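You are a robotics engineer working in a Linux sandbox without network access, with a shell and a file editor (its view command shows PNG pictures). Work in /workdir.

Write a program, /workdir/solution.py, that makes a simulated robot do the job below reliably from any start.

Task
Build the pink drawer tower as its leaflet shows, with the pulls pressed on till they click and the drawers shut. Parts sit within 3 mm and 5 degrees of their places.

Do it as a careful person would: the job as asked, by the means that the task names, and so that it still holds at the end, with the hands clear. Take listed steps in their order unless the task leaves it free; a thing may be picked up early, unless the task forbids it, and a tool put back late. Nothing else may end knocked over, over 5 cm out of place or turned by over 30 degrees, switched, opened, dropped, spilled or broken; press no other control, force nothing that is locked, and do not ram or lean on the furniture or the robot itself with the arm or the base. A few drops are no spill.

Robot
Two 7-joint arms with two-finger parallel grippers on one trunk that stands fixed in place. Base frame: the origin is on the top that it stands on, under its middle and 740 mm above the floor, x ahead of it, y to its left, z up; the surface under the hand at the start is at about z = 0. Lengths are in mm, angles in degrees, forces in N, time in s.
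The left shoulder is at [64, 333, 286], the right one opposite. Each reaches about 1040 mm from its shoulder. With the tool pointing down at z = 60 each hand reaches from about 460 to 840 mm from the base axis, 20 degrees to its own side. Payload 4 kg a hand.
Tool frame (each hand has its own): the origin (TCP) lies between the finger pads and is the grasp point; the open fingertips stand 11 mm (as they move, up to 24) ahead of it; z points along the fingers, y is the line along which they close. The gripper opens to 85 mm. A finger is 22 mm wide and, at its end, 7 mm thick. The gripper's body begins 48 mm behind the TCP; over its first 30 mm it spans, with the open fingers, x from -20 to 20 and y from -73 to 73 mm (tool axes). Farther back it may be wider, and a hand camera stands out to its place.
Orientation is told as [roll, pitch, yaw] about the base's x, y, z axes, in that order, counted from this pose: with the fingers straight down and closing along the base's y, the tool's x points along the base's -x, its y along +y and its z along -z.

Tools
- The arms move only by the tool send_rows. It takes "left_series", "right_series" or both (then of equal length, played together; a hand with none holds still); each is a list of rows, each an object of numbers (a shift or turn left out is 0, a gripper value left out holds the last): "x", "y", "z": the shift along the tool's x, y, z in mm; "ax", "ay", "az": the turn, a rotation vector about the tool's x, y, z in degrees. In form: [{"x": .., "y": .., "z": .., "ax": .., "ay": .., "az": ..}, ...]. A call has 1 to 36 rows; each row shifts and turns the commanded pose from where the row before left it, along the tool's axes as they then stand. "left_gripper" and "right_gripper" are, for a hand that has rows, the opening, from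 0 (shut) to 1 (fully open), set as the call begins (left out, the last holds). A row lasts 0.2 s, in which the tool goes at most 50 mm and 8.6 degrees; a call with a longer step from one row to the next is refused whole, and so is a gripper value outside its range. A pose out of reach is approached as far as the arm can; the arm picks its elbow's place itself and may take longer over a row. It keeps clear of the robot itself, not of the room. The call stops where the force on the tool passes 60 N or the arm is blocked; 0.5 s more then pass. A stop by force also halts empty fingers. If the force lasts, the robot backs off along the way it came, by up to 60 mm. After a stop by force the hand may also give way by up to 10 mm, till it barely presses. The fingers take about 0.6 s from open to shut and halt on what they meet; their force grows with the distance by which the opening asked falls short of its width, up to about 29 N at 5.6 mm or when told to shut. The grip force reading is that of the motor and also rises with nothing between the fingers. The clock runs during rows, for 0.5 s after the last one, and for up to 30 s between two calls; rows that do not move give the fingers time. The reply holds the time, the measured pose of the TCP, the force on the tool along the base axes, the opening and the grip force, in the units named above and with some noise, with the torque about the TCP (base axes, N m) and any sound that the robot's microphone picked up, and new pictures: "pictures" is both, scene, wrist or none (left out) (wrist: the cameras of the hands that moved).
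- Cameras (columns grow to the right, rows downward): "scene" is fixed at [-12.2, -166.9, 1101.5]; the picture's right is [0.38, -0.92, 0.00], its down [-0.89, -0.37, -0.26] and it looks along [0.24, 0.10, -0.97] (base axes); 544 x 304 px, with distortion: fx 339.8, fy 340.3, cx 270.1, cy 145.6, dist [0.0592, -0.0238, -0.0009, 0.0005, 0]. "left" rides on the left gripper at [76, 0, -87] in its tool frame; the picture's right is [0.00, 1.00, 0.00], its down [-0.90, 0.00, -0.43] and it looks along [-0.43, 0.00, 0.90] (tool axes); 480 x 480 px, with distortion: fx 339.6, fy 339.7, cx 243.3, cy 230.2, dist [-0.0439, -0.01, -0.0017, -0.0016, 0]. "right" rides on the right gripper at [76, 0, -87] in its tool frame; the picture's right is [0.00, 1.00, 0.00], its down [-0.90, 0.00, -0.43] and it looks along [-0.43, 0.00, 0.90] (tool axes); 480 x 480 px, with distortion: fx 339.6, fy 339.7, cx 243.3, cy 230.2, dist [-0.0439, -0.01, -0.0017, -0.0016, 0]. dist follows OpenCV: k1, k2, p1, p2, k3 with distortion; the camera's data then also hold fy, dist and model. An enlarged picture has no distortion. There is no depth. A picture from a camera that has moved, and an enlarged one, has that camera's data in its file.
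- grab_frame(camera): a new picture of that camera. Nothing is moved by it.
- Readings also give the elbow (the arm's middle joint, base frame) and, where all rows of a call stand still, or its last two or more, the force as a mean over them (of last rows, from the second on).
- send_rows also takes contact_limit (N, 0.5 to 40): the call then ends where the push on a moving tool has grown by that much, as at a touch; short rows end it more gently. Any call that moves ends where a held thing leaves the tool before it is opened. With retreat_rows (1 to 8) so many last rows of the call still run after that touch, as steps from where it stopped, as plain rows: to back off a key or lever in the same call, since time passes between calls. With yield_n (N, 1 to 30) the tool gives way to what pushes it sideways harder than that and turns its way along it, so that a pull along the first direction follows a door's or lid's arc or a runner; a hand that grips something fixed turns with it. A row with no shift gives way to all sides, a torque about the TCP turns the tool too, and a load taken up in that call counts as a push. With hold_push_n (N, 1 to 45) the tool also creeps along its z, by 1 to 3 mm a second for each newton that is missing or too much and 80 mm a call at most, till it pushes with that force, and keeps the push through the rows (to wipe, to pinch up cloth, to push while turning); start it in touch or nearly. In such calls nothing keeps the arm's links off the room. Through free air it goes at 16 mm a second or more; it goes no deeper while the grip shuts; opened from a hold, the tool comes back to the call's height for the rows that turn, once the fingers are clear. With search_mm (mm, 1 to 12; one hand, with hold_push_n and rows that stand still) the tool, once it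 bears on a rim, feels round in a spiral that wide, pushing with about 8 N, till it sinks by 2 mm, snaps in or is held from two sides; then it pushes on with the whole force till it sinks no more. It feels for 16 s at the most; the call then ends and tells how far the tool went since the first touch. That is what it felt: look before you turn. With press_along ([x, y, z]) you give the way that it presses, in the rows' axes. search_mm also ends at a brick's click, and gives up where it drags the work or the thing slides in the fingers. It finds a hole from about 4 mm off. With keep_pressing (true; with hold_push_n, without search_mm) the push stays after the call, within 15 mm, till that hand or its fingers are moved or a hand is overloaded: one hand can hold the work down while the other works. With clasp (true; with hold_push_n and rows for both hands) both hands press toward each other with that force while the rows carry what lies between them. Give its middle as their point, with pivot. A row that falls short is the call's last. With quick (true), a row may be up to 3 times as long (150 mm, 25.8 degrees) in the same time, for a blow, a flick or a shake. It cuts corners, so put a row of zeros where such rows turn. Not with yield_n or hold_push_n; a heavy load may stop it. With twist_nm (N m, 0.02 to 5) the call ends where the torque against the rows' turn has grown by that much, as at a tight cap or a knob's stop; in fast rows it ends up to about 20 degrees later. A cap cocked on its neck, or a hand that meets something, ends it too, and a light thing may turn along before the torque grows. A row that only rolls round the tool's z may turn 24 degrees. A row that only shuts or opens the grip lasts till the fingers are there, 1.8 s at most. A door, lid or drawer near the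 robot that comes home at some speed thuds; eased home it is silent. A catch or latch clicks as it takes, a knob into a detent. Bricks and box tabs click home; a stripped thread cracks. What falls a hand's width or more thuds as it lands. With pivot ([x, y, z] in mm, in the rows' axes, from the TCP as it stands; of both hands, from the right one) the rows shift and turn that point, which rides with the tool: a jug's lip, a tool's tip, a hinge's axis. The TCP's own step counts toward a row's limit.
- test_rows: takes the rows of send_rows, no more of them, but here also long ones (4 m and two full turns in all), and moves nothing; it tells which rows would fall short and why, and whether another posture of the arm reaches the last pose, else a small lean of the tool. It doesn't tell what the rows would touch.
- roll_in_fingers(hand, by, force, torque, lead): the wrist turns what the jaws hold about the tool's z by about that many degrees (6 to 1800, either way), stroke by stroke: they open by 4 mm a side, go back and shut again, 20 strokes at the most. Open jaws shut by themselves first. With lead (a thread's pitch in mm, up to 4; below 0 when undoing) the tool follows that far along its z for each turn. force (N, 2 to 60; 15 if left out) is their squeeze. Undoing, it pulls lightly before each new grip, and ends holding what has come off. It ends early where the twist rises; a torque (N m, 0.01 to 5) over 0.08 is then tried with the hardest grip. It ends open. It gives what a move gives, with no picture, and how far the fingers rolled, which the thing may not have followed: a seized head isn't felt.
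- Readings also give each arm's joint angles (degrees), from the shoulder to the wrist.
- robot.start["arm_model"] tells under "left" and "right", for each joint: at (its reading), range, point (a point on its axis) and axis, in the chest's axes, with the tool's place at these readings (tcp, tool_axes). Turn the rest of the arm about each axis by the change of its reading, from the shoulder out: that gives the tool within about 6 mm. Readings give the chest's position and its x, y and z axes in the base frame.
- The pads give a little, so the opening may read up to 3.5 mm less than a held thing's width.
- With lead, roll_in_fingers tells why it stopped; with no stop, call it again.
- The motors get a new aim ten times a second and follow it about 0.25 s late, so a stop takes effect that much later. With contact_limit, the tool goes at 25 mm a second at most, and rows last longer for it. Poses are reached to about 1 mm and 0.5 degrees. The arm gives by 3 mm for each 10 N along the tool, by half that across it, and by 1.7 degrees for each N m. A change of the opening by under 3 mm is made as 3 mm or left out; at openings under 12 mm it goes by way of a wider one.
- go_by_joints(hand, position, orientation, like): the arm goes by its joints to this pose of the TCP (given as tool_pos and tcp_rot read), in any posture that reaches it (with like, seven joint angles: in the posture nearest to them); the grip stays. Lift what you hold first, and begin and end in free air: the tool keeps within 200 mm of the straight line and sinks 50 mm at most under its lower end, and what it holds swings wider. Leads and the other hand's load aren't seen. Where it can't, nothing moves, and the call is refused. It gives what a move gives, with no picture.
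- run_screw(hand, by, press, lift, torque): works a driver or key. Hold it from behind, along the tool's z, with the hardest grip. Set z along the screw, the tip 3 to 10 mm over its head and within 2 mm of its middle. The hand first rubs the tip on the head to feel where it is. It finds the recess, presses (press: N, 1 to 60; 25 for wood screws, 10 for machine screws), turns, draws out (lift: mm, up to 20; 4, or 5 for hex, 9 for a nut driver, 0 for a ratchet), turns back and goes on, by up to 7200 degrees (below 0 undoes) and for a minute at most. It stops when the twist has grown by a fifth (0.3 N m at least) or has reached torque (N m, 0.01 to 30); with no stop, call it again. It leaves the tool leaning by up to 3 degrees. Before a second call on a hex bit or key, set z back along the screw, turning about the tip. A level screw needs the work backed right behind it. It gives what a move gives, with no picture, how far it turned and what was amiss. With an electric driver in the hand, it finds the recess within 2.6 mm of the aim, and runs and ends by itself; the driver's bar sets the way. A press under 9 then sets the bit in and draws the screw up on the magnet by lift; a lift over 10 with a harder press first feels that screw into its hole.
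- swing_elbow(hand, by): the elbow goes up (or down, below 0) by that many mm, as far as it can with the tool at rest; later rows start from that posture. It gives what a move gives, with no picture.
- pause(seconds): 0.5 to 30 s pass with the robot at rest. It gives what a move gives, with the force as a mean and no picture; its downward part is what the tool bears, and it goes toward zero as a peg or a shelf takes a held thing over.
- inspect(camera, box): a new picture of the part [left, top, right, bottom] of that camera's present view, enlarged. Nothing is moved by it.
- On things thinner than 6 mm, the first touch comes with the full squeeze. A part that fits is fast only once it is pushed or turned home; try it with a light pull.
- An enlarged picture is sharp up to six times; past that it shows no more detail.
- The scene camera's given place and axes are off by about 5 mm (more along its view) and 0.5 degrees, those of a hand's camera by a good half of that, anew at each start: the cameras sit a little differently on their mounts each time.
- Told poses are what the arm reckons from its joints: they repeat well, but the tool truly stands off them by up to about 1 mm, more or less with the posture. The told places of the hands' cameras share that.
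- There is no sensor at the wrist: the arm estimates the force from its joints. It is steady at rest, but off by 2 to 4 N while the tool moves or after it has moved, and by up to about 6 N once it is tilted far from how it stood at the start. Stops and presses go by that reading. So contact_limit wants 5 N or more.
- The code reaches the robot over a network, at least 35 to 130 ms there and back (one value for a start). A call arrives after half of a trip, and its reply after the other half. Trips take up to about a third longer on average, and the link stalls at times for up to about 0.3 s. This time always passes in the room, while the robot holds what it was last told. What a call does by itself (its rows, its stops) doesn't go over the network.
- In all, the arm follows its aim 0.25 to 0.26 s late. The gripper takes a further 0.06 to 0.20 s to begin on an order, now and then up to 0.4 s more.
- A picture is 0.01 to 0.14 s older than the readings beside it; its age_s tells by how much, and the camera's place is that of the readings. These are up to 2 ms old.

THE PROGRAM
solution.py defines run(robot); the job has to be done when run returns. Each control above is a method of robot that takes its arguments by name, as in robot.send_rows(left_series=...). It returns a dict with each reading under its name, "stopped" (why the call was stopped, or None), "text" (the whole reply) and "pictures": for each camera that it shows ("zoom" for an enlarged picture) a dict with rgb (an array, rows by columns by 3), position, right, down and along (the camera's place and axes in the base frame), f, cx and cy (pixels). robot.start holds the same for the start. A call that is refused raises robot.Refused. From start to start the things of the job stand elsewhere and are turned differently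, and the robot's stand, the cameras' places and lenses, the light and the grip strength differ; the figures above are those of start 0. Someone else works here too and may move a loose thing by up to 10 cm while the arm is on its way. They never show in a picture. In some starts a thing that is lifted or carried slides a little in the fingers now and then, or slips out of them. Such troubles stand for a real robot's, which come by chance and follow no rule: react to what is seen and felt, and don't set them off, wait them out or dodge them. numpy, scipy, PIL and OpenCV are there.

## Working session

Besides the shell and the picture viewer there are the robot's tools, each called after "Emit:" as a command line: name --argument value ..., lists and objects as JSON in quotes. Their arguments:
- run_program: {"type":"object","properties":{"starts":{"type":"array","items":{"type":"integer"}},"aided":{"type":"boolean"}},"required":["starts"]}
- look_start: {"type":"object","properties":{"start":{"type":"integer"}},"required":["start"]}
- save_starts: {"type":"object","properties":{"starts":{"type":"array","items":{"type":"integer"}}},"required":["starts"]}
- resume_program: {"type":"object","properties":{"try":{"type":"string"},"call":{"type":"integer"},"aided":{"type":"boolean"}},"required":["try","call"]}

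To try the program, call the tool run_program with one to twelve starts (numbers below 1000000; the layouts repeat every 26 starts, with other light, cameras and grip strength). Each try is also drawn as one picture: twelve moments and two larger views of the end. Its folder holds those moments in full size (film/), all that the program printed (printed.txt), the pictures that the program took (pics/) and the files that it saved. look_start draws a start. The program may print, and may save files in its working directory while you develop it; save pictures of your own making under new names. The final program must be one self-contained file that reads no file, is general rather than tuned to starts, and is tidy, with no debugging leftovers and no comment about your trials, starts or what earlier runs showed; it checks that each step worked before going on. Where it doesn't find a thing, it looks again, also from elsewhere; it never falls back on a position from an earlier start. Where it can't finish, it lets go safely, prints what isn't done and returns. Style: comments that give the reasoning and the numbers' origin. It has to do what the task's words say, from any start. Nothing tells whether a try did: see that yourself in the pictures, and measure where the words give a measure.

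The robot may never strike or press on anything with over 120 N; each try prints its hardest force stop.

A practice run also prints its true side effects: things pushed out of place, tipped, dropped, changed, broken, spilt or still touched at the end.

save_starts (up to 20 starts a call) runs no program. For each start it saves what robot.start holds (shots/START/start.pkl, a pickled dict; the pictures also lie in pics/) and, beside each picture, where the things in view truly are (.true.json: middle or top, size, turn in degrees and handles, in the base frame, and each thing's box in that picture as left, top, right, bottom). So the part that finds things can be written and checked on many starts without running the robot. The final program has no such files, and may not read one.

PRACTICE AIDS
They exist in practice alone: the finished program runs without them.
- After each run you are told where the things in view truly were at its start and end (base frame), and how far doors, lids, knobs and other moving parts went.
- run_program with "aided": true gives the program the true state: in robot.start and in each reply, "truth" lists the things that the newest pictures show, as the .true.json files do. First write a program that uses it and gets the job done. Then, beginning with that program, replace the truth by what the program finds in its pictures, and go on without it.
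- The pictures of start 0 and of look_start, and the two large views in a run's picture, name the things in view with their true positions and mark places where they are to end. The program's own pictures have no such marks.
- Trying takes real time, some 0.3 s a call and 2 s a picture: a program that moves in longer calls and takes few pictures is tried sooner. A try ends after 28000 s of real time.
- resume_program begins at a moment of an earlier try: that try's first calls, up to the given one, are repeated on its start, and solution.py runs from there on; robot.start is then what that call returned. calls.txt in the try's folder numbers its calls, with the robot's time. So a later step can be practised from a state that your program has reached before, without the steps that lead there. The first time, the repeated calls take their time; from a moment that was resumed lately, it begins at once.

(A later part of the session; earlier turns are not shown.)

```bash
cd /workdir && cat src/40_robot.py src/50_world.py
```

```text
# ------------------------------------------------------------------ the robot's own shape


def tool_at(heading, pitch):
    """The tool pointing down, its camera on the side away from `heading`; a pitch leans the camera towards the vertical."""
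    return turn(Z, heading) @ turn(Y, pitch) @ DOWN


def tip_ahead(opening):
    """How far the fingertips stand ahead of the TCP (found by touching the table)."""
    return float(np.interp(opening, [0, 12, 25, 38, 51, 68, 85], [24.2, 24.5, 24.0, 23.0, 20.8, 16.9, 11.0]))


def finger_boxes(opening, steps=((37, 50, 16), (50, 65, 20), (65, 80, 20), (80, 110, 20)), palm=48):
    """Pads, finger backs, their linkage and the palm, in the tool frame. The linkage comes in `steps`:
    from and to how far behind the fingertips, and half its thickness. The palm begins `palm` mm behind the TCP."""
    tip, half = tip_ahead(opening), opening / 2
    knuckle, crank = half + 32, 63 + 0.14 * opening
    boxes = []
    for k in (-1, 1):
        boxes += [[[-11, k * half, tip - 38], [11, k * (half + 7.5), tip]],
                  [[-8, k * (half + 7.5), tip - 38], [8, k * (half + 14), tip - 6]]]
        for z0, z1, wide in steps:
            outer = np.interp(z1, [45, 90], [knuckle, crank])
            inner = np.interp(z1, [42, 85], [half, min(half, 6)])
            boxes.append([[-wide, k * inner, tip - z1], [wide, k * outer, tip - z0]])
    boxes.append([[-20, -40, -78], [20, 40, -palm]])
    return np.sort(np.array(boxes, float), axis=1)


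def finger_blinds(opening):
    """What of the gripper hides things from its own camera, which sees past the slim outer links and the palm's round shoulder."""
    return finger_boxes(opening, ((38, 43, 8), (43, 49, 13), (49, 56, 13), (56, 64, 13), (64, 74, 14), (74, 110, 16)), 57)


# The gripper's round body, the hand camera on its bracket, the wrist and the sensor housing on it.
WRIST_BOXES = np.array([[[-38, -27, -150], [38, 27, -78]], [[-27, -38, -150], [27, 38, -78]],
                        [[30, -17, -130], [98, 17, -78]], [[-46, -46, -350], [46, 46, -150]],
                        [[40, -48, -172], [80, 48, -130]]], float)

# The mast between the arms: its foot, its clamp and its pole, which leans backwards.
MAST_BOXES = np.array([[[-52, -52, 0], [52, 52, 70]], [[-125, -26, 70], [84, 26, 115]],
                       [[-90, -22, 115], [22, 22, 330]], [[-200, -22, 330], [-40, 22, 700]]], float)


class Chain:
    """One arm's joints, to know beforehand what it reaches and where its links go."""

    def __init__(self, model, chest):
        self.at, self.range = np.array(model['at']), np.array(model['range'])
        self.points, self.axes = apply(chest, model['point']), unit(np.array(model['axis']) @ chest[:3, :3].T)
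        home = shift(*model['tcp'])
        home[:3, :3] = np.array(model['tool_axes']).T
        self.home = tidy(chest @ home)
        self.handed = np.sign(self.axes[6] @ self.home[:3, 2])  # the arms' joints count opposite ways
        self.shoulder = np.r_[self.points[0, :2], self.points[1, 2]]

    def forward(self, q):
        """For rows of joint angles: the joints' points and axes, and the tool's pose."""
        R, t = np.tile(np.eye(3), (len(q), 1, 1)), np.zeros((len(q), 3))
        points, axes = [], []
        for point, axis, angle in zip(self.points, self.axes, (q - self.at).T):
            points.append(R @ point + t)
            axes.append(R @ axis)
            R = R @ Rotation.from_rotvec(angle[:, None] * axis, degrees=True).as_matrix()
            t = points[-1] - R @ point
        tool = np.tile(np.eye(4), (len(q), 1, 1))
        tool[:, :3, :3], tool[:, :3, 3] = R @ self.home[:3, :3], R @ self.home[:3, 3] + t
        return np.stack(points, 1), np.stack(axes, 1), tool

    def solve(self, goals):
        """Joint angles with the elbow straight up (joint 3 at 0), and by how many degrees each stays clear of its ends."""
        goals = np.asarray(goals)
        wrist = goals[:, :3, 3] - 310 * goals[:, :3, 2] - self.shoulder
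        q = np.tile([0.0, 30, 0, 90, 0, 60, 0], (len(goals), 1))
        q[:, 0] = np.degrees(np.arctan2(wrist[:, 1], wrist[:, 0])) * np.sign(self.axes[0, 2])
        free = [0, 1, 3, 4, 5]
        for _ in range(24):
            points, axes, tool = self.forward(q)
            ahead = tool[:, None, :3, 2]
            miss = np.c_[goals[:, :3, 3] - tool[:, :3, 3], 300 * (goals[:, :3, 2] - tool[:, :3, 2])]
            J = np.concatenate([np.cross(axes, tool[:, None, :3, 3] - points), 300 * np.cross(axes, ahead)], -1)[:, free]
            step = np.degrees(np.linalg.solve(J @ J.transpose(0, 2, 1) + 50 * np.eye(5), J @ miss[..., None])[..., 0])
            q[:, free] += step * np.minimum(1, 20 / np.maximum(abs(step).max(1, keepdims=True), 1e-9))
            if abs(step).max() < 0.05:
                break
        roll = np.arctan2(dot(np.cross(tool[:, :3, 0], goals[:, :3, 0]), axes[:, 6]), dot(tool[:, :3, 0], goals[:, :3, 0]))
        q[:, 6] = np.degrees(roll)
        return q, np.where(norm(miss) < 3, self.slack(q), -norm(miss))

    def track(self, q, poses):
        """The joint angles at each of the poses, from each row of q on. Rows move the joints as little as can be,
        so the elbow drifts aside as the hand turns."""
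        q, out = np.array(q, float, ndmin=2), []
        for pose in poses:
            for _ in range(2):
                points, axes, tool = self.forward(q)
                miss = np.c_[pose[:3, 3] - tool[:, :3, 3], Rotation.from_matrix(pose[:3, :3] @ tool[:, :3, :3].transpose(0, 2, 1)).as_rotvec()]
                J = np.concatenate([np.cross(axes, tool[:, None, :3, 3] - points), axes], -1).transpose(0, 2, 1)
                q = q + np.degrees(np.linalg.pinv(J) @ miss[..., None])[..., 0]
            out.append(q)
        return np.stack(out, 1)

    def postures(self, pose):
        """Joint angles for one pose with the elbow straight up, and ever farther to either side."""
        out = [self.solve([pose])[0][0]]
        for side in (-1, 1):
            q = out[0]
            for _ in range(3):
                points, axes, tool = (a[0] for a in self.forward(q[None]))
                J = np.c_[np.cross(axes, tool[:3, 3] - points), axes].T
                idle = np.linalg.svd(J)[2][-1]
                q = self.track(q + 16 * side * idle * np.sign(idle[2]), [pose])[0, 0]
                out.append(q)
        return np.array(out)[[0, 1, 4, 2, 5, 3, 6]]

    def slack(self, q):
        """By how many degrees the joints stay clear of their ends."""
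        slack = np.minimum(q - self.range[:, 0], self.range[:, 1] - q)
        slack[:, 3] = np.minimum(slack[:, 3], (q[:, 3] - 12) / 2)  # a stretched elbow has no reach to spare
        slack[:, 5] = np.minimum(slack[:, 5], q[:, 5] - 5)  # and a straight wrist can't turn every way
        return slack.min(1)

    def spine(self, q):
        """Points along the middle of the arm from its foot to its fingers; all of it lies within 55 mm of them."""
        points, _, tool = self.forward(np.atleast_2d(q))
        ends = [points[:, 0] * [1, 1, 0]] + [points[:, k] for k in (1, 3, 5, 6)] + [apply_each(tool, p) for p in ([50, 0, -120], [0, 0, -20])]
        return np.concatenate([a[:, None] + (b - a)[:, None] * np.linspace(0, 1, 8)[:, None] for a, b in zip(ends, ends[1:])], 1)

    def polar(self, pose):
        """Bearing from the shoulder, distance from it and height."""
        x, y = pose[:2, 3] - self.shoulder[:2]
        return np.array([np.degrees(np.arctan2(y, x)), np.hypot(x, y), pose[2, 3]])

    def at_polar(self, pose, bearing, radius, z):
        pose = pose.copy()
        pose[:3, 3] = apply(flat(*self.shoulder[:2], z, bearing), [radius, 0, 0])
        return pose

    def swing(self, a, b, roll):
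        """Poses from a to b round the shoulder; the hand turns the way that the last joint, now at `roll`, allows."""
        q = self.solve([a, b])[0]
        q[0, 6] = roll + wrap(q[0, 6] - roll)
        start, end = self.polar(a), self.polar(b)
        way = np.hypot(np.radians(end[0] - start[0]) * max(start[1], end[1]), norm(end[1:] - start[1:]))
        steps = int(max(way / 30, abs(q[1] - q[0]).max() / 8, (abs(q[1] - q[0]) @ [1, 0, 0, 0, 1, 0, 1] + norm(rotvec(inv(a) @ b))) / 16)) + 1
        shares = np.arange(1, steps) / steps
        tools = self.forward(q[0] + shares[:, None] * (q[1] - q[0]))[2] if steps > 1 else []
        return [self.at_polar(tool, *(start + s * (end - start))) for tool, s in zip(tools, shares)] + [b]


def apply_each(poses, point):
    return poses[:, :3, :3] @ np.asarray(point, float) + poses[:, :3, 3]


# ------------------------------------------------------------------ moving


class Setback(Exception):
    """A step didn't work out, but may at another try."""


class NoWay(Setback):
    """An arm can't get somewhere; nothing has been touched."""


class Impasse(Exception):
    """The job can't be finished."""


def between(a, b, mm, degrees):
    """Poses on the straight way from a to b (b included), with steps no longer than given."""
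    rv = rotvec(inv(a) @ b)
    n = int(max(1, np.ceil(norm(b[:3, 3] - a[:3, 3]) / mm), np.ceil(norm(rv) / degrees)))
    return [shift(*(b[:3, 3] - a[:3, 3]) * k / n) @ a @ turn(rv * k / n) for k in range(1, n + 1)]


class Arm:
    """One arm: its readings, and the pose last commanded, on which rows build."""

    def __init__(self, rig, name):
        self.rig, self.name = rig, name
        start = rig.robot.start
        chest = shift(*start['chest position'])
        chest[:3, :3] = np.array(start['chest axes']).T
        self.chain = Chain(start['arm_model'][name], chest)
        self.aim, self.mount = self.pose, np.eye(4)
        self.held, self.grasp, self.width = None, None, None  # the part in the hand, its pose there and its width
        self.sample = Picture(start['pictures'][name])
        self.told_camera = inv(self.pose) @ self.sample.told

    def reading(self, key):
        return np.array(self.rig.reply[f'{self.name}_{key}'], float)

    @property
    def pose(self):
        T = shift(*self.reading('tool_pos'))
        T[:3, :3] = Rotation.from_euler('xyz', self.reading('tcp_rot'), degrees=True).as_matrix()
        return T @ DOWN

    @property
    def opening(self):
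        return float(self.reading('gripper_width'))

    @property
    def joints(self):
        return self.reading('joint angles')

    @property
    def arrived(self):
        miss = six_of(inv(self.pose) @ self.aim)
        return norm(miss[:3]) < 5 and norm(miss[3:]) < 3

    @property
    def camera(self):
        """The camera's pose in the tool frame."""
        return self.told_camera @ self.mount

    @property
    def points(self):
        """Points on the hand and on what it holds, in the tool frame; an empty hand gets room to open and shut."""
        if self.held:
            return np.vstack([finger_points(self.width), WRIST_POINTS, apply(self.grasp, self.held.shape.edges[::2, :3])])
        return np.vstack([finger_points(14), finger_points(50), finger_points(85), WRIST_POINTS])

    @property
    def air(self):
        """How far to keep over things on the way; a load may have slid down in the fingers."""
        return 28.0 if self.held else 15.0

    def blinds(self, pose, load=True):
        """What of the hand and its load may stand in a camera's view."""
        fingers = [(pose, finger_blinds(self.width if self.held else self.opening))]
        return fingers + [(pose @ self.grasp, self.held.shape.boxes)] if self.held and load else fingers

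    def send(self, poses, opening=None, **options):
        """Plays the poses as rows. Returns why the arm stopped, or None."""
        if opening is not None:
            options[f'{self.name}_gripper'] = float(np.clip(opening / 85, 0, 1))
        poses = [p for a, b in zip([self.aim] + poses, poses) for p in between(a, b, 48, 8.4)]
        for first in range(0, len(poses), 36):
            rows = []
            for pose in poses[first:first + 36]:
                step = np.round(six_of(inv(self.aim) @ pose), 3)
                rows.append(dict(zip(('x', 'y', 'z', 'ax', 'ay', 'az'), map(float, step))))
                self.aim = tidy(self.aim @ nudge(step))
            stopped = self.rig.call('send_rows', **{f'{self.name}_series': rows}, **options)
            if stopped or 'hold_push_n' in options:
                self.aim = self.pose
            if stopped:
                return stopped
        return None

    def line(self, goal, mm=25.0, **options):
        return self.send(between(self.aim, goal, mm, 7.0), **options)

    def slide(self, by, mm=25.0, **options):
        return self.line(shift(*by) @ self.aim, mm, **options)

    def settle(self, goal, mm=0.35, degrees=0.3):
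        """The joints have play, so the aim is shifted till the reading meets the goal.
        Returns whether the hand is free; if it stays farther behind than the play allows, it rests on something."""
        limit = min((self.pose - self.aim)[2, 3] + 2.2, 4.0)
        for _ in range(4):
            miss = six_of(inv(self.pose) @ goal)
            if (self.pose - self.aim)[2, 3] > limit:
                return False
            if norm(miss[:3]) < mm and norm(miss[3:]) < degrees:
                break
            self.send([self.aim @ nudge(0.8 * miss)] * 2)
        return True

    def fingers(self, opening):
        """The fingers need 0.6 s and may start 0.6 s late; the call itself adds 0.5 s."""
        return self.send([self.aim] * 4, opening)

    def let_go(self):
        part, self.held = self.held, None
        part.pose = self.pose @ self.grasp
        return part

    def snap(self, box=None):
        """A picture of the whole view, or an enlarged one of a box in it."""
        robot = self.rig.robot
        if box is None:
            data = robot.grab_frame(camera=self.name)['pictures'][self.name]
        else:
            data = robot.inspect(camera=self.name, box=[int(v) for v in box])['pictures']['zoom']
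        picture = Picture(data, self.mount, self.blinds(self.pose) + [(np.eye(4), self.rig.trunk)])
        picture.arm = self
        return picture

    def foresee(self, pose):
        """What the camera would have in view with the tool at this pose."""
        picture = copy.copy(self.sample)
        picture.told, picture.mount = pose @ self.told_camera, self.mount
        picture.blinds = self.blinds(pose)
        return picture


class Rig:
    """The robot with its last readings."""

    def __init__(self, robot):
        self.robot, self.reply, self.heard = robot, robot.start, ''
        self.arms = [Arm(self, 'left'), Arm(self, 'right')]
        feet = [[[x - 50, y - 50, 0], [x + 50, y + 50, 350]] for x, y, _ in (arm.chain.shoulder for arm in self.arms)]
        self.trunk = np.r_[feet, MAST_BOXES]

    def call(self, name, **arguments):
        self.reply = getattr(self.robot, name)(**arguments)
        self.heard += str(self.reply.get('heard') or '')
        log_call(self, name, arguments)  # dev
        for arm in self.arms:
            if arm.held and (arm.opening < 0.3 * arm.width or 'left the tool' in str(self.reply['stopped'])):
                arm.aim = arm.pose
                part = arm.let_go()
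                part.lost = True
                raise Setback(f'the {part.kind} slipped out of the fingers')
        return self.reply['stopped']

    @property
    def free_arms(self):
        return [arm for arm in self.arms if not arm.held]

    def other(self, arm):
        return self.arms[arm is self.arms[0]]


# ------------------------------------------------------------------ what stands where
# The hands come and go from above, so a map of heights tells all that they may meet.


class Relief:
    """How high things that are no parts may stand on each spot: the leaflets, the other kit, the room's walls.
    Wherever a picture saw the table or a part, its line of sight is free; what no line has passed counts as taken."""

    CORNER, CELLS, CELL, UNSEEN = np.array([-200.0, -1100.0]), (240, 440), 5.0, 2000.0
    LEVELS = (300, 245, 200, 165, 135, 110, 90, 72, 56, 42, 30, 20, 11, 0)

    def __init__(self, rig):
        self.heights = np.full(self.CELLS[::-1], self.UNSEEN, np.float32)
        self.measured = self.distances = None
        # The robot hides the table on its own side, where nothing else stands.
        y = [arm.chain.shoulder[1] for arm in rig.arms]
        self.clear(np.array([[x, side] for x in (-200, 120) for side in (min(y) - 100, max(y) + 100)]), 0)

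    def clear(self, outline, height):
        limit = np.full_like(self.heights, self.UNSEEN)
        fill(limit, (outline - self.CORNER) / self.CELL, height)
        self.heights = np.minimum(self.heights, limit)

    def carve(self, picture, parts, doubt=1):
        """`doubt` is by how many pixels the camera's place may be off."""
        def solid(colour):
            return cv2.morphologyEx(np.uint8(picture.colour(colour) > 0.5), cv2.MORPH_CLOSE, disc(1))

        def covers(part, margin):
            mask, box = np.zeros(picture.rgb.shape[:2], np.uint8), part.shape.bounds + np.outer([-1, 1], [margin, margin, 0])
            local = apply(inv(picture.pose) @ part.pose, corners(box[None])[0])
            if local[:, 2].min() > 10:
                fill(mask, picture.pixel(local), 1)
            return mask

        # The height at which each pixel's line of sight ends.
        ends = np.where(cv2.morphologyEx(solid('table'), cv2.MORPH_OPEN, disc(3)), 0, self.UNSEEN).astype(np.float32)
        for part in parts:
            layers = [(cv2.dilate(solid(part.shape.colour), disc(4)) & covers(part, 4), part.top - 2)]
            if part.kind in ('wall', 'divider'):  # their wooden racks are 12 mm high at most
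                layers.append((cv2.dilate(solid('board'), disc(2)) & covers(part, 70 if part.kind == 'divider' else 25), 10))
            for mask, height in layers:
                ends = np.where(mask, np.minimum(ends, height), ends).astype(np.float32)
        ends = cv2.dilate(ends, disc(doubt))
        for level in self.LEVELS:
            uv, weight = picture.ground(level, self.CORNER, self.CELLS, self.CELL)
            free = (weight > 0.005) & (cv2.remap(ends, uv, None, cv2.INTER_NEAREST) <= level)
            self.heights[free] = np.minimum(self.heights[free], level)
        # What is less than 100 mm wide is no wall of the room, and nothing on the table is taller than a leaflet.
        wide = cv2.morphologyEx(np.uint8(self.heights == self.UNSEEN), cv2.MORPH_OPEN, disc(50 / self.CELL))
        self.heights = np.where(wide, self.heights, np.minimum(self.heights, self.LEVELS[0]))

    def from_walls(self, points):
        """How far points are from the room's walls, the leaflets and what has not been seen."""
        if self.measured is not self.heights:
            self.measured = self.heights
            self.distances = self.CELL * cv2.distanceTransform(np.uint8(self.heights < self.UNSEEN), cv2.DIST_L2, cv2.DIST_MASK_PRECISE)
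        return sample(self.distances, (points[..., :2] - self.CORNER) / self.CELL)

    def covers(self, picture):
        """The pixels whose lines of sight may end on something that is no part."""
        uv = np.stack(np.meshgrid(*(np.arange(2, n, 4) for n in picture.size)), -1)
        hit = np.any([sample(self.heights, (picture.on_level(uv, z)[..., :2] - self.CORNER) / self.CELL) > z + 10 for z in (0, 40, 90, 150)], axis=0)
        return cv2.resize(np.uint8(hit), tuple(picture.size), interpolation=cv2.INTER_NEAREST)

    def near_table(self, point):
        """Whether any table has been seen within 60 mm of the point."""
        col, row = np.int32((point[:2] - self.CORNER) / self.CELL)
        return self.heights[row - 12:row + 13, col - 12:col + 13].min() == 0

    def clear_under(self, part, margin=4.0, height=0.0):
        box = part.shape.bounds + np.outer([-1, 1], [margin] * 3)
        self.clear(apply(part.pose, corners(box[None])[0])[:, :2], height)

    @contextlib.contextmanager
    def shaved(self, parts, cells):
        """The map errs on the safe side. For a while, so many cells are taken off all that it shows near these parts."""
        heights, near = self.heights, np.zeros(self.heights.shape, np.uint8)
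        for part in parts if cells else ():
            fill(near, (circle(*part.middle[:2], part.shape.radius + 80) - self.CORNER) / self.CELL, 1)
            self.clear_under(part, 3 * cells, max(part.bottom, 0))
        self.heights = np.where(near, np.minimum(self.heights, cv2.erode(heights, disc(cells))), heights)
        try:
            yield
        finally:
            self.heights = heights


class Terrain:
    """The heights of everything in a square, and how far points stand above them."""

    def __init__(self, solids, centre, half, cell, relief=None):
        self.corner, self.cell, self.maps = np.asarray(centre[:2], float) - half, cell, {}
        self.heights = np.zeros((int(2 * half / cell),) * 2, np.float32)
        boxes = [box for pose, boxes in solids for box in apply(pose, corners(boxes))]
        for box in sorted(boxes, key=lambda b: b[:, 2].max()):
            fill(self.heights, (box[:, :2] - self.corner) / cell, box[:, 2].max())
        if relief:
            to_relief = np.c_[np.eye(2) * cell, self.corner - relief.CORNER] / relief.CELL
            rest = cv2.warpAffine(cv2.morphologyEx(relief.heights, cv2.MORPH_CLOSE, np.ones((2, 2))), to_relief, self.heights.shape,
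                                  flags=cv2.INTER_NEAREST | cv2.WARP_INVERSE_MAP, borderValue=relief.UNSEEN)
            self.heights = np.maximum(self.heights, rest)

    def headroom(self, poses, points, margin):
        """For each pose: how far its points stay above all that lies within `margin` of them sideways.
        Below zero, that much of each thing's rim doesn't count."""
        if margin not in self.maps:
            self.maps[margin] = (cv2.dilate if margin >= 0 else cv2.erode)(self.heights, disc(abs(margin) / self.cell))
        poses = np.float32(poses).reshape(-1, 4, 4)
        x, y, z = np.moveaxis(poses[:, :3, :3] @ np.float32(points.T) + poses[:, :3, 3:], 1, 0)
        col, row = (np.clip(np.int32((v - np.float32(c)) / np.float32(self.cell) + 0.5), 0, len(self.heights) - 1)
                    for v, c in zip((x, y), self.corner))
        return (z - self.maps[margin][row, col]).min(1)


class World:
    """The parts, loose or built in, and all else that the hands must keep off."""

    def __init__(self, rig):
        self.rig, self.relief = rig, Relief(rig)
        self.parts, self.tower = [], []

    @property
    def loose(self):
        held = [arm.held for arm in self.rig.arms]
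        return [p for p in self.parts if p not in self.tower and p not in held and not p.lost]

    def riders(self, part):
        """A part with all that is built into it."""
        return [part] + [rider for p in self.parts if p.seat and p.seat.host is part for rider in self.riders(p)]

    def move(self, part, pose):
        motion = pose @ inv(part.pose)
        for rider in self.riders(part):
            rider.pose = tidy(motion @ rider.pose)

    def known(self, skip=()):
        return [p for p in self.loose + self.tower if p not in skip]

    def solids(self, skip=()):
        return [p.solid for p in self.known(skip)]

    def elbow_room(self, arm, q):
        """The air between the arm and the room's walls; it is 65 mm thick up to the elbow and 50 mm at the wrist."""
        return (self.relief.from_walls(arm.chain.spine(q)[:, 8:32]) - np.interp(np.arange(24), [9, 15], [65, 50])).min(1)

    def reach(self, arm, poses):
        """Joint angles for the poses, and their slack; 2 mm of elbow room beyond the first 10 count as one degree."""
        q, slack = arm.chain.solve(poses)
        return q, np.minimum(slack, (self.elbow_room(arm, q) - 10) / 2)

    def free_spots(self, part):
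        """Bare spots of the table on which to lay a part down: roomy, off the tower and within easy reach of both arms."""
        terrain = self.terrain(skip=[part])
        room = terrain.cell * cv2.distanceTransform(np.uint8(terrain.heights < 12), cv2.DIST_L2, 5) - part.shape.radius
        bare = terrain.cell * cv2.distanceTransform(np.uint8(terrain.heights == 0), cv2.DIST_L2, 5) > part.shape.radius
        rows, cols = np.nonzero(bare & (room > 12))
        spots = np.c_[cols, rows] * terrain.cell + terrain.corner
        stretch = [abs(norm(spots - arm.chain.shoulder[:2]) - 470) for arm in self.rig.arms]
        worth = np.minimum(room[rows, cols], 70) - np.maximum(np.max(stretch, 0) - 150, 0) / 8 - np.min(stretch, 0) / 20
        fit = (spots[:, 0] > 170) & (norm(spots - self.tower[0].pose[:2, 3]) > 120 + part.shape.radius)
        while fit.any():
            best = spots[fit][worth[fit].argmax()]
            yield best
            fit &= norm(spots - best) > 120

    def terrain(self, centre=(400, 0), half=900.0, cell=4.0, skip=()):
        return Terrain(self.solids(skip) + [(np.eye(4), self.rig.trunk)], centre, half, cell, self.relief)

    def floor(self, part):
        """The height of what lies under a part's middle."""
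        return float(self.terrain(part.middle, 3.0, 1.0, [part]).heights.max())
```

```bash
cd /workdir && cat src/45_find.py src/52_hunt.py
```

```text
# ------------------------------------------------------------------ finding the parts

KIT = dict(base=1, wall=6, drawer=3, pull=3, divider=3, shelf=2, top=1, cup=1)


def lying(kind, rotation):
    """The pose of a part that is turned so and touches the table."""
    return shift(z=-apply(rotation, SHAPES[kind].hull)[:, 2].min()) @ rotation


# The ways in which the parts lie about. Walls stand in a rack 8 mm high and dividers in slots 4 mm above the table.
# A pull leans on its stem (30 degrees follow from its sizes) or stands on its flat back.
RESTS = {kind: [np.eye(4)] for kind in SHAPES}
RESTS.update(wall=[shift(z=8)], divider=[shift(z=4)], pull=[lying('pull', turn(X, a)) for a in (30.4, -90)])

# The ways in which a part can be laid on the bare table to be taken anew.
STOPS = {**RESTS, 'wall': [np.eye(4)], 'divider': [np.eye(4)]}

# More such ways, for a part that has fallen over and takes two quarter turns to set upright. Stood on its stem, a pull falls forward.
HALFWAYS = dict(wall=[(Y, 90), (Y, -90)], drawer=[(X, -90)], pull=[(X, 0), (X, 90)], cup=[(X, 90)])

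# All ways in which a part may lie after a fall.
FALLS = dict(wall=[(Z, 0), (Y, 90), (Y, -90)], divider=[(Z, 0), (X, 90), (X, -90)], drawer=[(Y, 90), (Y, -90), (X, -90), (X, 180)],
             pull=[(X, 180), (Y, 90), (Y, -90), (X, 90)], cup=[(X, 90), (X, 180)])
ALL_RESTS = {kind: RESTS[kind] + [lying(kind, turn(*way)) for way in FALLS.get(kind, [])] for kind in SHAPES}


class Part:
    def __init__(self, kind, pose):
        self.kind, self.shape, self.pose = kind, SHAPES[kind], pose
        self.seat, self.lost = None, False  # where it is built in; whether its pose is only a guess

    @property
    def members(self):
        return [(self.shape, np.eye(4))]

    @property
    def solid(self):
        return self.pose, self.shape.boxes

    @property
    def middle(self):
        return apply(self.pose, self.shape.middle)

    @property
    def top(self):
        return apply(self.pose, self.shape.hull)[:, 2].max()

    @property
    def bottom(self):
        return apply(self.pose, self.shape.hull)[:, 2].min()

    def lies(self, rests):
        """Whether it lies in one of these ways, and so on no other part."""
        return any(np.all(abs(self.pose[2] - rest[2]) < [0.03, 0.03, 0.03, 1.5]) for rest in rests[self.kind])

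    def overlaps(self, other):
        """Whether the two fill the same space, as two readings of one thing do."""
        return any(np.mean(box_distance(apply(inv(b.pose) @ a.pose, a.shape.edges[::3, :3]), b.shape.bounds[None]) < -0.5) > 0.1
                   for a, b in ((self, other), (other, self))) or norm(self.middle - other.middle) < 10


def as_it_lies(part):
    """The part's pose, turned as it is, with its middle over the origin and touching the table."""
    return shift(*-part.middle[:2], -part.bottom) @ part.pose


def members_of(parts, pose):
    """Parts that move as one, with their places in the frame `pose`."""
    return [(part.shape, inv(pose) @ part.pose) for part in parts]


def steepness(picture, points):
    """The cosine of the angle between the view and the vertical."""
    return unit(picture.pose[:3, 3] - points)[..., 2]


def best_views(pictures, part, count):
    """The pictures that show the part most fully and most steeply."""
    points = apply(part.pose, part.shape.edges[::5, :3])
    worth = np.array([p.shows(points)[1].mean() ** 3 * steepness(p, part.middle) ** 2 for p in pictures])
    return [pictures[k] for k in np.argsort(-worth)[:count] if worth[k] > 0.2]


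def plan_view(pictures, colour, level, corner, cells, cell):
    """A map of a colour at some height, rows along y; the steeper a view, the more it counts."""
    total, weight = np.zeros((2, cells[1], cells[0]), np.float32)
    for picture in pictures:
        uv, shown = picture.ground(level, corner, cells, cell)
        total += shown * cv2.remap(picture.colour(colour), uv, None, cv2.INTER_LINEAR)
        weight += shown
    return total / np.maximum(weight, 1e-3)


def stencil(kind, pose, cell):
    """The part seen from above, counting for it, in a border of 6 mm that counts against it."""
    shape = SHAPES[kind]
    half = int(norm(apply(pose, shape.edges[:, :3])[:, :2]).max() / cell) + 5
    mask = np.zeros((2 * half + 1,) * 2, np.uint8)
    for box in apply(pose, corners(shape.boxes)):
        fill(mask, box[:, :2] / cell + half, 1)
    border = cv2.dilate(mask, disc(6 / cell)) - mask
    return np.float32(mask / mask.sum() - border / border.sum())


def hunches(kind, rest, pictures, low, high, cell=2.0):
    """Poses between the corners low and high at which the kind's colour has its outline, the likeliest first."""
    shape = SHAPES[kind]
    level = np.percentile(apply(rest, shape.edges[:, :3])[:, 2], 60)
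    view = plan_view(pictures, shape.colour, level, low, np.int32((high - low) / cell), cell)
    yaws = np.arange(0, 180, 6) if shape.radius > 35 else [0]
    best, which = np.full(view.shape, -1, np.float32), np.zeros(view.shape)
    for yaw in yaws:
        score = cv2.filter2D(view, -1, stencil(kind, turn(Z, yaw) @ rest, cell), borderType=cv2.BORDER_CONSTANT)
        which[score > best], best = yaw, np.maximum(best, score)
    rows, cols = np.nonzero((best > 0.22) & (best >= ndimage.maximum_filter(best, int(40 / cell))))
    return [flat(low[0] + cell * c, low[1] + cell * r, 0, which[r, c]) @ rest
            for r, c in sorted(zip(rows, cols), key=lambda rc: -best[rc])[:KIT[kind] + 4]]


def settled(part, floor=0.0):
    """The pose of the part in the nearest way of resting on the table or on a `floor` over it, unless it leans on something."""
    pose, middle = part.pose, part.shape.middle
    if part.kind == 'cup' and abs(pose[2, 2]) < 0.98:  # a cup may be rolled at will, so its x is made level
        pose = pose @ turn(Z, np.degrees(np.arctan2(-pose[2, 0], pose[2, 1])))
    rests = [shift(z=z) @ rest for rest in ALL_RESTS[part.kind] for z in (0, floor)]
    for rest in sorted(rests, key=lambda r: abs(apply(r, middle)[2] - part.middle[2])):
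        if rest[2, :3] @ pose[2, :3] > np.cos(np.radians(6)) and abs(apply(rest, middle)[2] - part.middle[2]) < 4:
            level = turn(Z, yaw_of(pose @ inv(rest))) @ rest
            return shift(*(part.middle - apply(level, middle))[:2]) @ level
    return shift(z=-part.bottom * (part.bottom < 3)) @ pose


def fit_resting(part, pictures, others=(), reach=6.0, angle=4.0, play=(0.05, 0.05), count=1):
    """Fits a part that has kept its way of lying, but for the `play` in its height and its tilt."""
    step, prior = max(1.5, reach / 8), settled(part)
    spans = {0: (reach, step), 1: (reach, step)}
    if play[0] > 2:
        spans[2] = (2 * play[0], play[0] / 2)
    if part.kind != 'cup' or abs(prior[2, 2]) < 0.98:
        spans[5] = (angle, max(70 / part.shape.radius, angle / 12))
    axes = shift(*apply(prior, part.shape.middle))
    return best_fit(part.members, prior, pictures, (20, 20, play[0], play[1], play[1], 20), others, axes, spans, count)


def merit(fit):
    return fit.merit


def turnings(part):
    """The part's pose turned in all ways that look alike from above."""
    upright = part.pose[2, 2] > 0.98 and part.kind != 'pull'
    pivot, ends = (part.pose[:3, 3], [0]) if upright else (part.middle, [0, 180])
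    yaws = dict(wall=ends, divider=ends, cup=ends, pull=range(0, 360, 45)).get(part.kind, range(0, 360, 90))
    return [Part(part.kind, shift(*pivot) @ turn(Z, yaw) @ shift(*-pivot) @ part.pose) for yaw in yaws]


def wood_around(part, picture):
    """How much of what surrounds the part in a picture is wood. The leaflets' prints of parts are surrounded by paper."""
    uv, shown = picture.shows(np.c_[circle(*part.middle[:2], part.shape.radius + 10, 48), np.zeros(48)])
    return sample(picture.colour('board'), uv[shown]).mean() if shown.any() else 0.0


def confirm(part, pictures, doubt):
    """Moves a hunch onto the part and gives the merit of that; 0 if the pictures don't bear it out."""
    views, angle = best_views(pictures, part, 3), 24 if part.kind == 'pull' else 4
    if not views or np.mean([wood_around(part, view) for view in views]) < 0.25:
        return 0
    fits = [max((fit_resting(p, views[:1], reach=6 + part.shape.radius / 8, angle=angle) for p in turnings(part)), key=merit)]
    if fits[0].match < 0.33:
        return 0
    part.pose = fits[0].pose
    # The cameras' mounts may be off, so each picture gets a fit of its own. A print on a leaflet
    # stands higher than the table, so that the views disagree on its place.
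    fits += [fit_resting(part, [view], reach=doubt) for view in views[1:]]
    agree = [norm(apply(f.pose, part.shape.middle) - part.middle) < doubt + 2 for f in fits]
    part.match = np.mean(np.multiply(agree, [f.match for f in fits]))
    return np.mean(np.multiply(agree, [merit(f) for f in fits])) if part.match > 0.3 else 0


def search(kinds, pictures, known, doubt=6.0, rests=RESTS):
    """Parts of these kinds that the pictures show besides the known ones, no more than the kit has."""
    spots = np.array([p.on_level(p.size * [0.5, 0.35], 0)[:2] for p in pictures])
    low, high = np.maximum(spots.min(0) - 220, [-40, -1000]), spots.max(0) + 220
    guesses = [Part(kind, pose) for kind in kinds for rest in rests[kind] for pose in hunches(kind, rest, pictures, low, high)]
    guesses = [(confirm(part, pictures, doubt), part) for part in guesses if not any(map(part.overlaps, known))]
    found = []
    for worth, part in sorted(guesses, key=lambda g: -g[0]):
        if worth > 0 and sum(p.kind == part.kind for p in known + found) < KIT[part.kind] and not any(map(part.overlaps, known + found)):
            found.append(part)
    return found


def find_board(dividers, pictures):
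    """The board has the table's colour, so it is looked for by its edges, round the dividers that stand in it."""
    middle = np.mean([d.pose[:3, 3] for d in dividers], axis=0)
    boards = [Part('board', flat(*middle[:2], 0, yaw_of(dividers[0].pose) + yaw)) for yaw in (0, 180)]
    fits = [fit_resting(board, best_views(pictures, board, 3), [d.solid for d in dividers]) for board in boards]
    return Part('board', max(fits, key=merit).pose)


# ------------------------------------------------------------------ parts that have fallen


class Traces:
    """What one picture shows of a part that may lie anyhow: its colour, and the patches and edges that nothing known accounts for."""

    def __init__(self, world, part, picture):
        self.picture, colour, known = picture, part.shape.colour, world.known([part])
        coloured = cv2.morphologyEx(np.uint8(picture.colour(colour) > 0.3), cv2.MORPH_OPEN, disc(1))
        taken, lines = world.relief.covers(picture), np.zeros_like(coloured)
        for other in (p for p in known if picture.within(picture.project(p.middle), -100) and p.kind in KIT):
            if other.shape.colour == colour:
                for box in apply(other.pose, corners(other.shape.boxes + [[-1.5], [1.5]])):
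                    fill(taken, picture.project(box), 1)
                o = Outline(other.members, other.pose, picture, [p.solid for p in known if 0 < norm(p.middle - other.middle) < 100])
                for uv, scale in zip(np.int32(o.uv + 0.5), o.scale):
                    cv2.circle(lines, uv, int(1.5 * scale + 1), 1, -1)
        shown = np.uint8(picture.open_view())
        self.patches = cv2.morphologyEx(coloured & shown & (1 - taken), cv2.MORPH_OPEN, disc(1))
        edges = np.uint8(picture.edges()[0] > H['edge']) & cv2.dilate(coloured, disc(2)) & shown & (1 - lines)
        self.far = [cv2.distanceTransform(1 - mask, cv2.DIST_L2, 3) for mask in (coloured | (1 - shown), self.patches, edges)]
        self.claimed, self.scale = np.float32(lines), picture.f[0] / norm(part.middle - picture.pose[:3, 3])

    def gain(self, reach):
        """For each pixel: what speaks for a point of the part's edges lying there, give or take `reach` mm."""
        colour, patch, edge = (np.minimum(far / max(reach * self.scale, 2), 1) for far in self.far)
        return np.pad((H['patch'] * (1 - patch) + H['line'] * (1 - edge) - H['out'] * colour)[1:-1, 1:-1], 1)


H = dict(edge=0.3, patch=1.0, line=1.0, out=2.0, gap=0.3, size=0.8, up=0.15, hover=0.5, n=40000, keep=1200, rounds=12, count=12)


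def stray_poses(part, traces, gap, doubt):
    """The few poses, turned any way and about `doubt` mm from where the part was thought to be, that best account for its traces.
    Many random poses are tried, and the better ones are jiggled in ever smaller steps."""
    shape, dice, radius = part.shape, np.random.default_rng(0), part.shape.radius
    lengths = np.cumsum(shape.edges[:, 14])
    points = np.float32(shape.edges[np.searchsorted(lengths, np.linspace(0, 0.99, 70) * lengths[-1]), :3])

    def worth(poses, gains):
        cloud = points @ poses[:, :3, :3].transpose(0, 2, 1) + poses[:, None, :3, 3]
        total = -H['gap'] * gap(poses)
        for trace, gain in zip(traces, gains):
            uv = trace.picture.project(cloud)
            spread = (uv - uv.mean(1, keepdims=True)) / trace.scale / radius
            size = np.linalg.det(spread.transpose(0, 2, 1) @ spread / len(points)).clip(0) ** 0.25  # the more of a patch it fills, the better
            total = total + (sample(gain, uv).mean(1) + H['size'] * size) / len(traces)
        return total

    def jiggled(poses, mm, degrees):
        step = np.tile(np.eye(4), (len(poses), 1, 1))
        step[:, :3, :3] = Rotation.from_rotvec(degrees * dice.normal(size=(len(poses), 3)), degrees=True).as_matrix()
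        step[:, :3, 3] = mm * dice.normal(size=(len(poses), 3))
        return poses @ shift(*shape.middle) @ step @ shift(*-shape.middle)

    # Each pose puts some point of the part on a spot at which all pictures show a patch. Half of them lie about level on some face.
    spots = part.middle + dice.normal(size=(200000, 3)) * (0.6 * doubt + 0.4 * radius)
    spots[:, 2] = 180 * dice.uniform(0, 1, len(spots)) ** 2  # the finished tower is 180 mm high
    odds = 1e-4 + np.prod([0.02 + sample(np.float32(t.patches), t.picture.project(spots)) for t in traces], axis=0)
    count = H['n']
    faces = Rotation.from_rotvec(dice.uniform(0, 2 * np.pi, (count, 1)) * Z) * Rotation.create_group('O')[dice.integers(24, size=count)]
    poses = np.tile(np.eye(4), (count, 1, 1))
    poses[:, :3, :3] = faces.as_matrix()
    poses = jiggled(poses, 0, dice.choice([4, 25], (count, 1)))
    poses[:, :3, 3] = dice.choice(spots, count, p=odds / odds.sum()) - (poses[:, :3, :3] @ dice.choice(points, count)[..., None])[..., 0]
    for share, keep in ((0.2, H['keep']), (0.1, H['keep'] // 2), (0.05, H['keep'] // 4)):
        gains = [t.gain(share * radius) for t in traces]
        worths = np.concatenate([worth(some, gains) for some in np.array_split(poses, len(poses) // 2000 + 1)])
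        poses, worths = poses[np.argsort(-worths)[:keep]], -np.sort(-worths)[:keep]
        for _ in range(H['rounds'] * H['keep'] // keep):
            size = share * dice.uniform(0, 0.6, (keep, 1))
            trials = jiggled(poses, size * radius, np.degrees(size))
            values = worth(trials, gains)
            poses[values > worths], worths = trials[values > worths], np.maximum(values, worths)
    kept = []
    for pose in poses[np.argsort(-worths)]:
        if len(kept) < H['count'] and all(tree.query(apply(pose, shape.hull))[0].max() > 0.1 * radius + 1 for _, tree in kept):
            kept.append((tidy(pose), spatial.cKDTree(apply(pose, shape.edges[:, :3]))))
    return [pose for pose, _ in kept]


def fit_any(world, part, pictures, doubt, guesses=()):
    """The best fit to a part that may lie any way. Turned round or over it looks much the same, so those ways are tried too,
    and the right way up is favoured a little."""
    shape, others = part.shape, world.solids([part])
    traces = {picture: Traces(world, part, picture) for picture in pictures}
    terrain = Terrain(others, part.middle, 3 * doubt + 2 * shape.radius, 2.0)
    reach, middle = 3 + shape.radius / 15, shift(*shape.core)

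    def gap(poses):
        """0 for a part that rests on something, up to 1 for one that hovers and up to 2 for one that is sunk into it."""
        return ramp(terrain.headroom(poses, shape.hull[::2], 2), 2, 20) + 2 * ramp(terrain.headroom(poses, shape.hull[::2], -2), -3, -11)

    def fit_from(pose):
        fit = best_fit(part.members, pose, pictures, (5, 5, 5, 10, 10, 10), others, shift(*(pose @ middle)[:3, 3]),
                       {k: (reach, reach / 3) for k in range(3)}, 1)
        # An edge of a known part is no sign of this one, but the two may lie side by side.
        old = sum(sample(traces[o.picture].claimed, uv) @ w for o, uv, w in fit.pairs) / (1e-6 + sum(w.sum() for *_, w in fit.pairs))
        loss = fit.match * max(old - 0.15, 0)
        fit.old = old  # dev
        fit.match, fit.merit = fit.match - loss, fit.merit - fit.seen * loss
        return fit

    def best(poses):
        return max(map(fit_from, poses), key=lambda f: f.merit + abs(f.merit) * (H['up'] * f.pose[2, 2] - H['hover'] * gap(f.pose)[0]))

    pose = best(stray_poses(part, traces.values(), gap, doubt) + list(guesses)).pose
    return best([pose @ middle @ turn(Z, yaw) @ turn(X, flip) @ inv(middle) for yaw in range(0, 360, 90) for flip in (0, 180)])
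```

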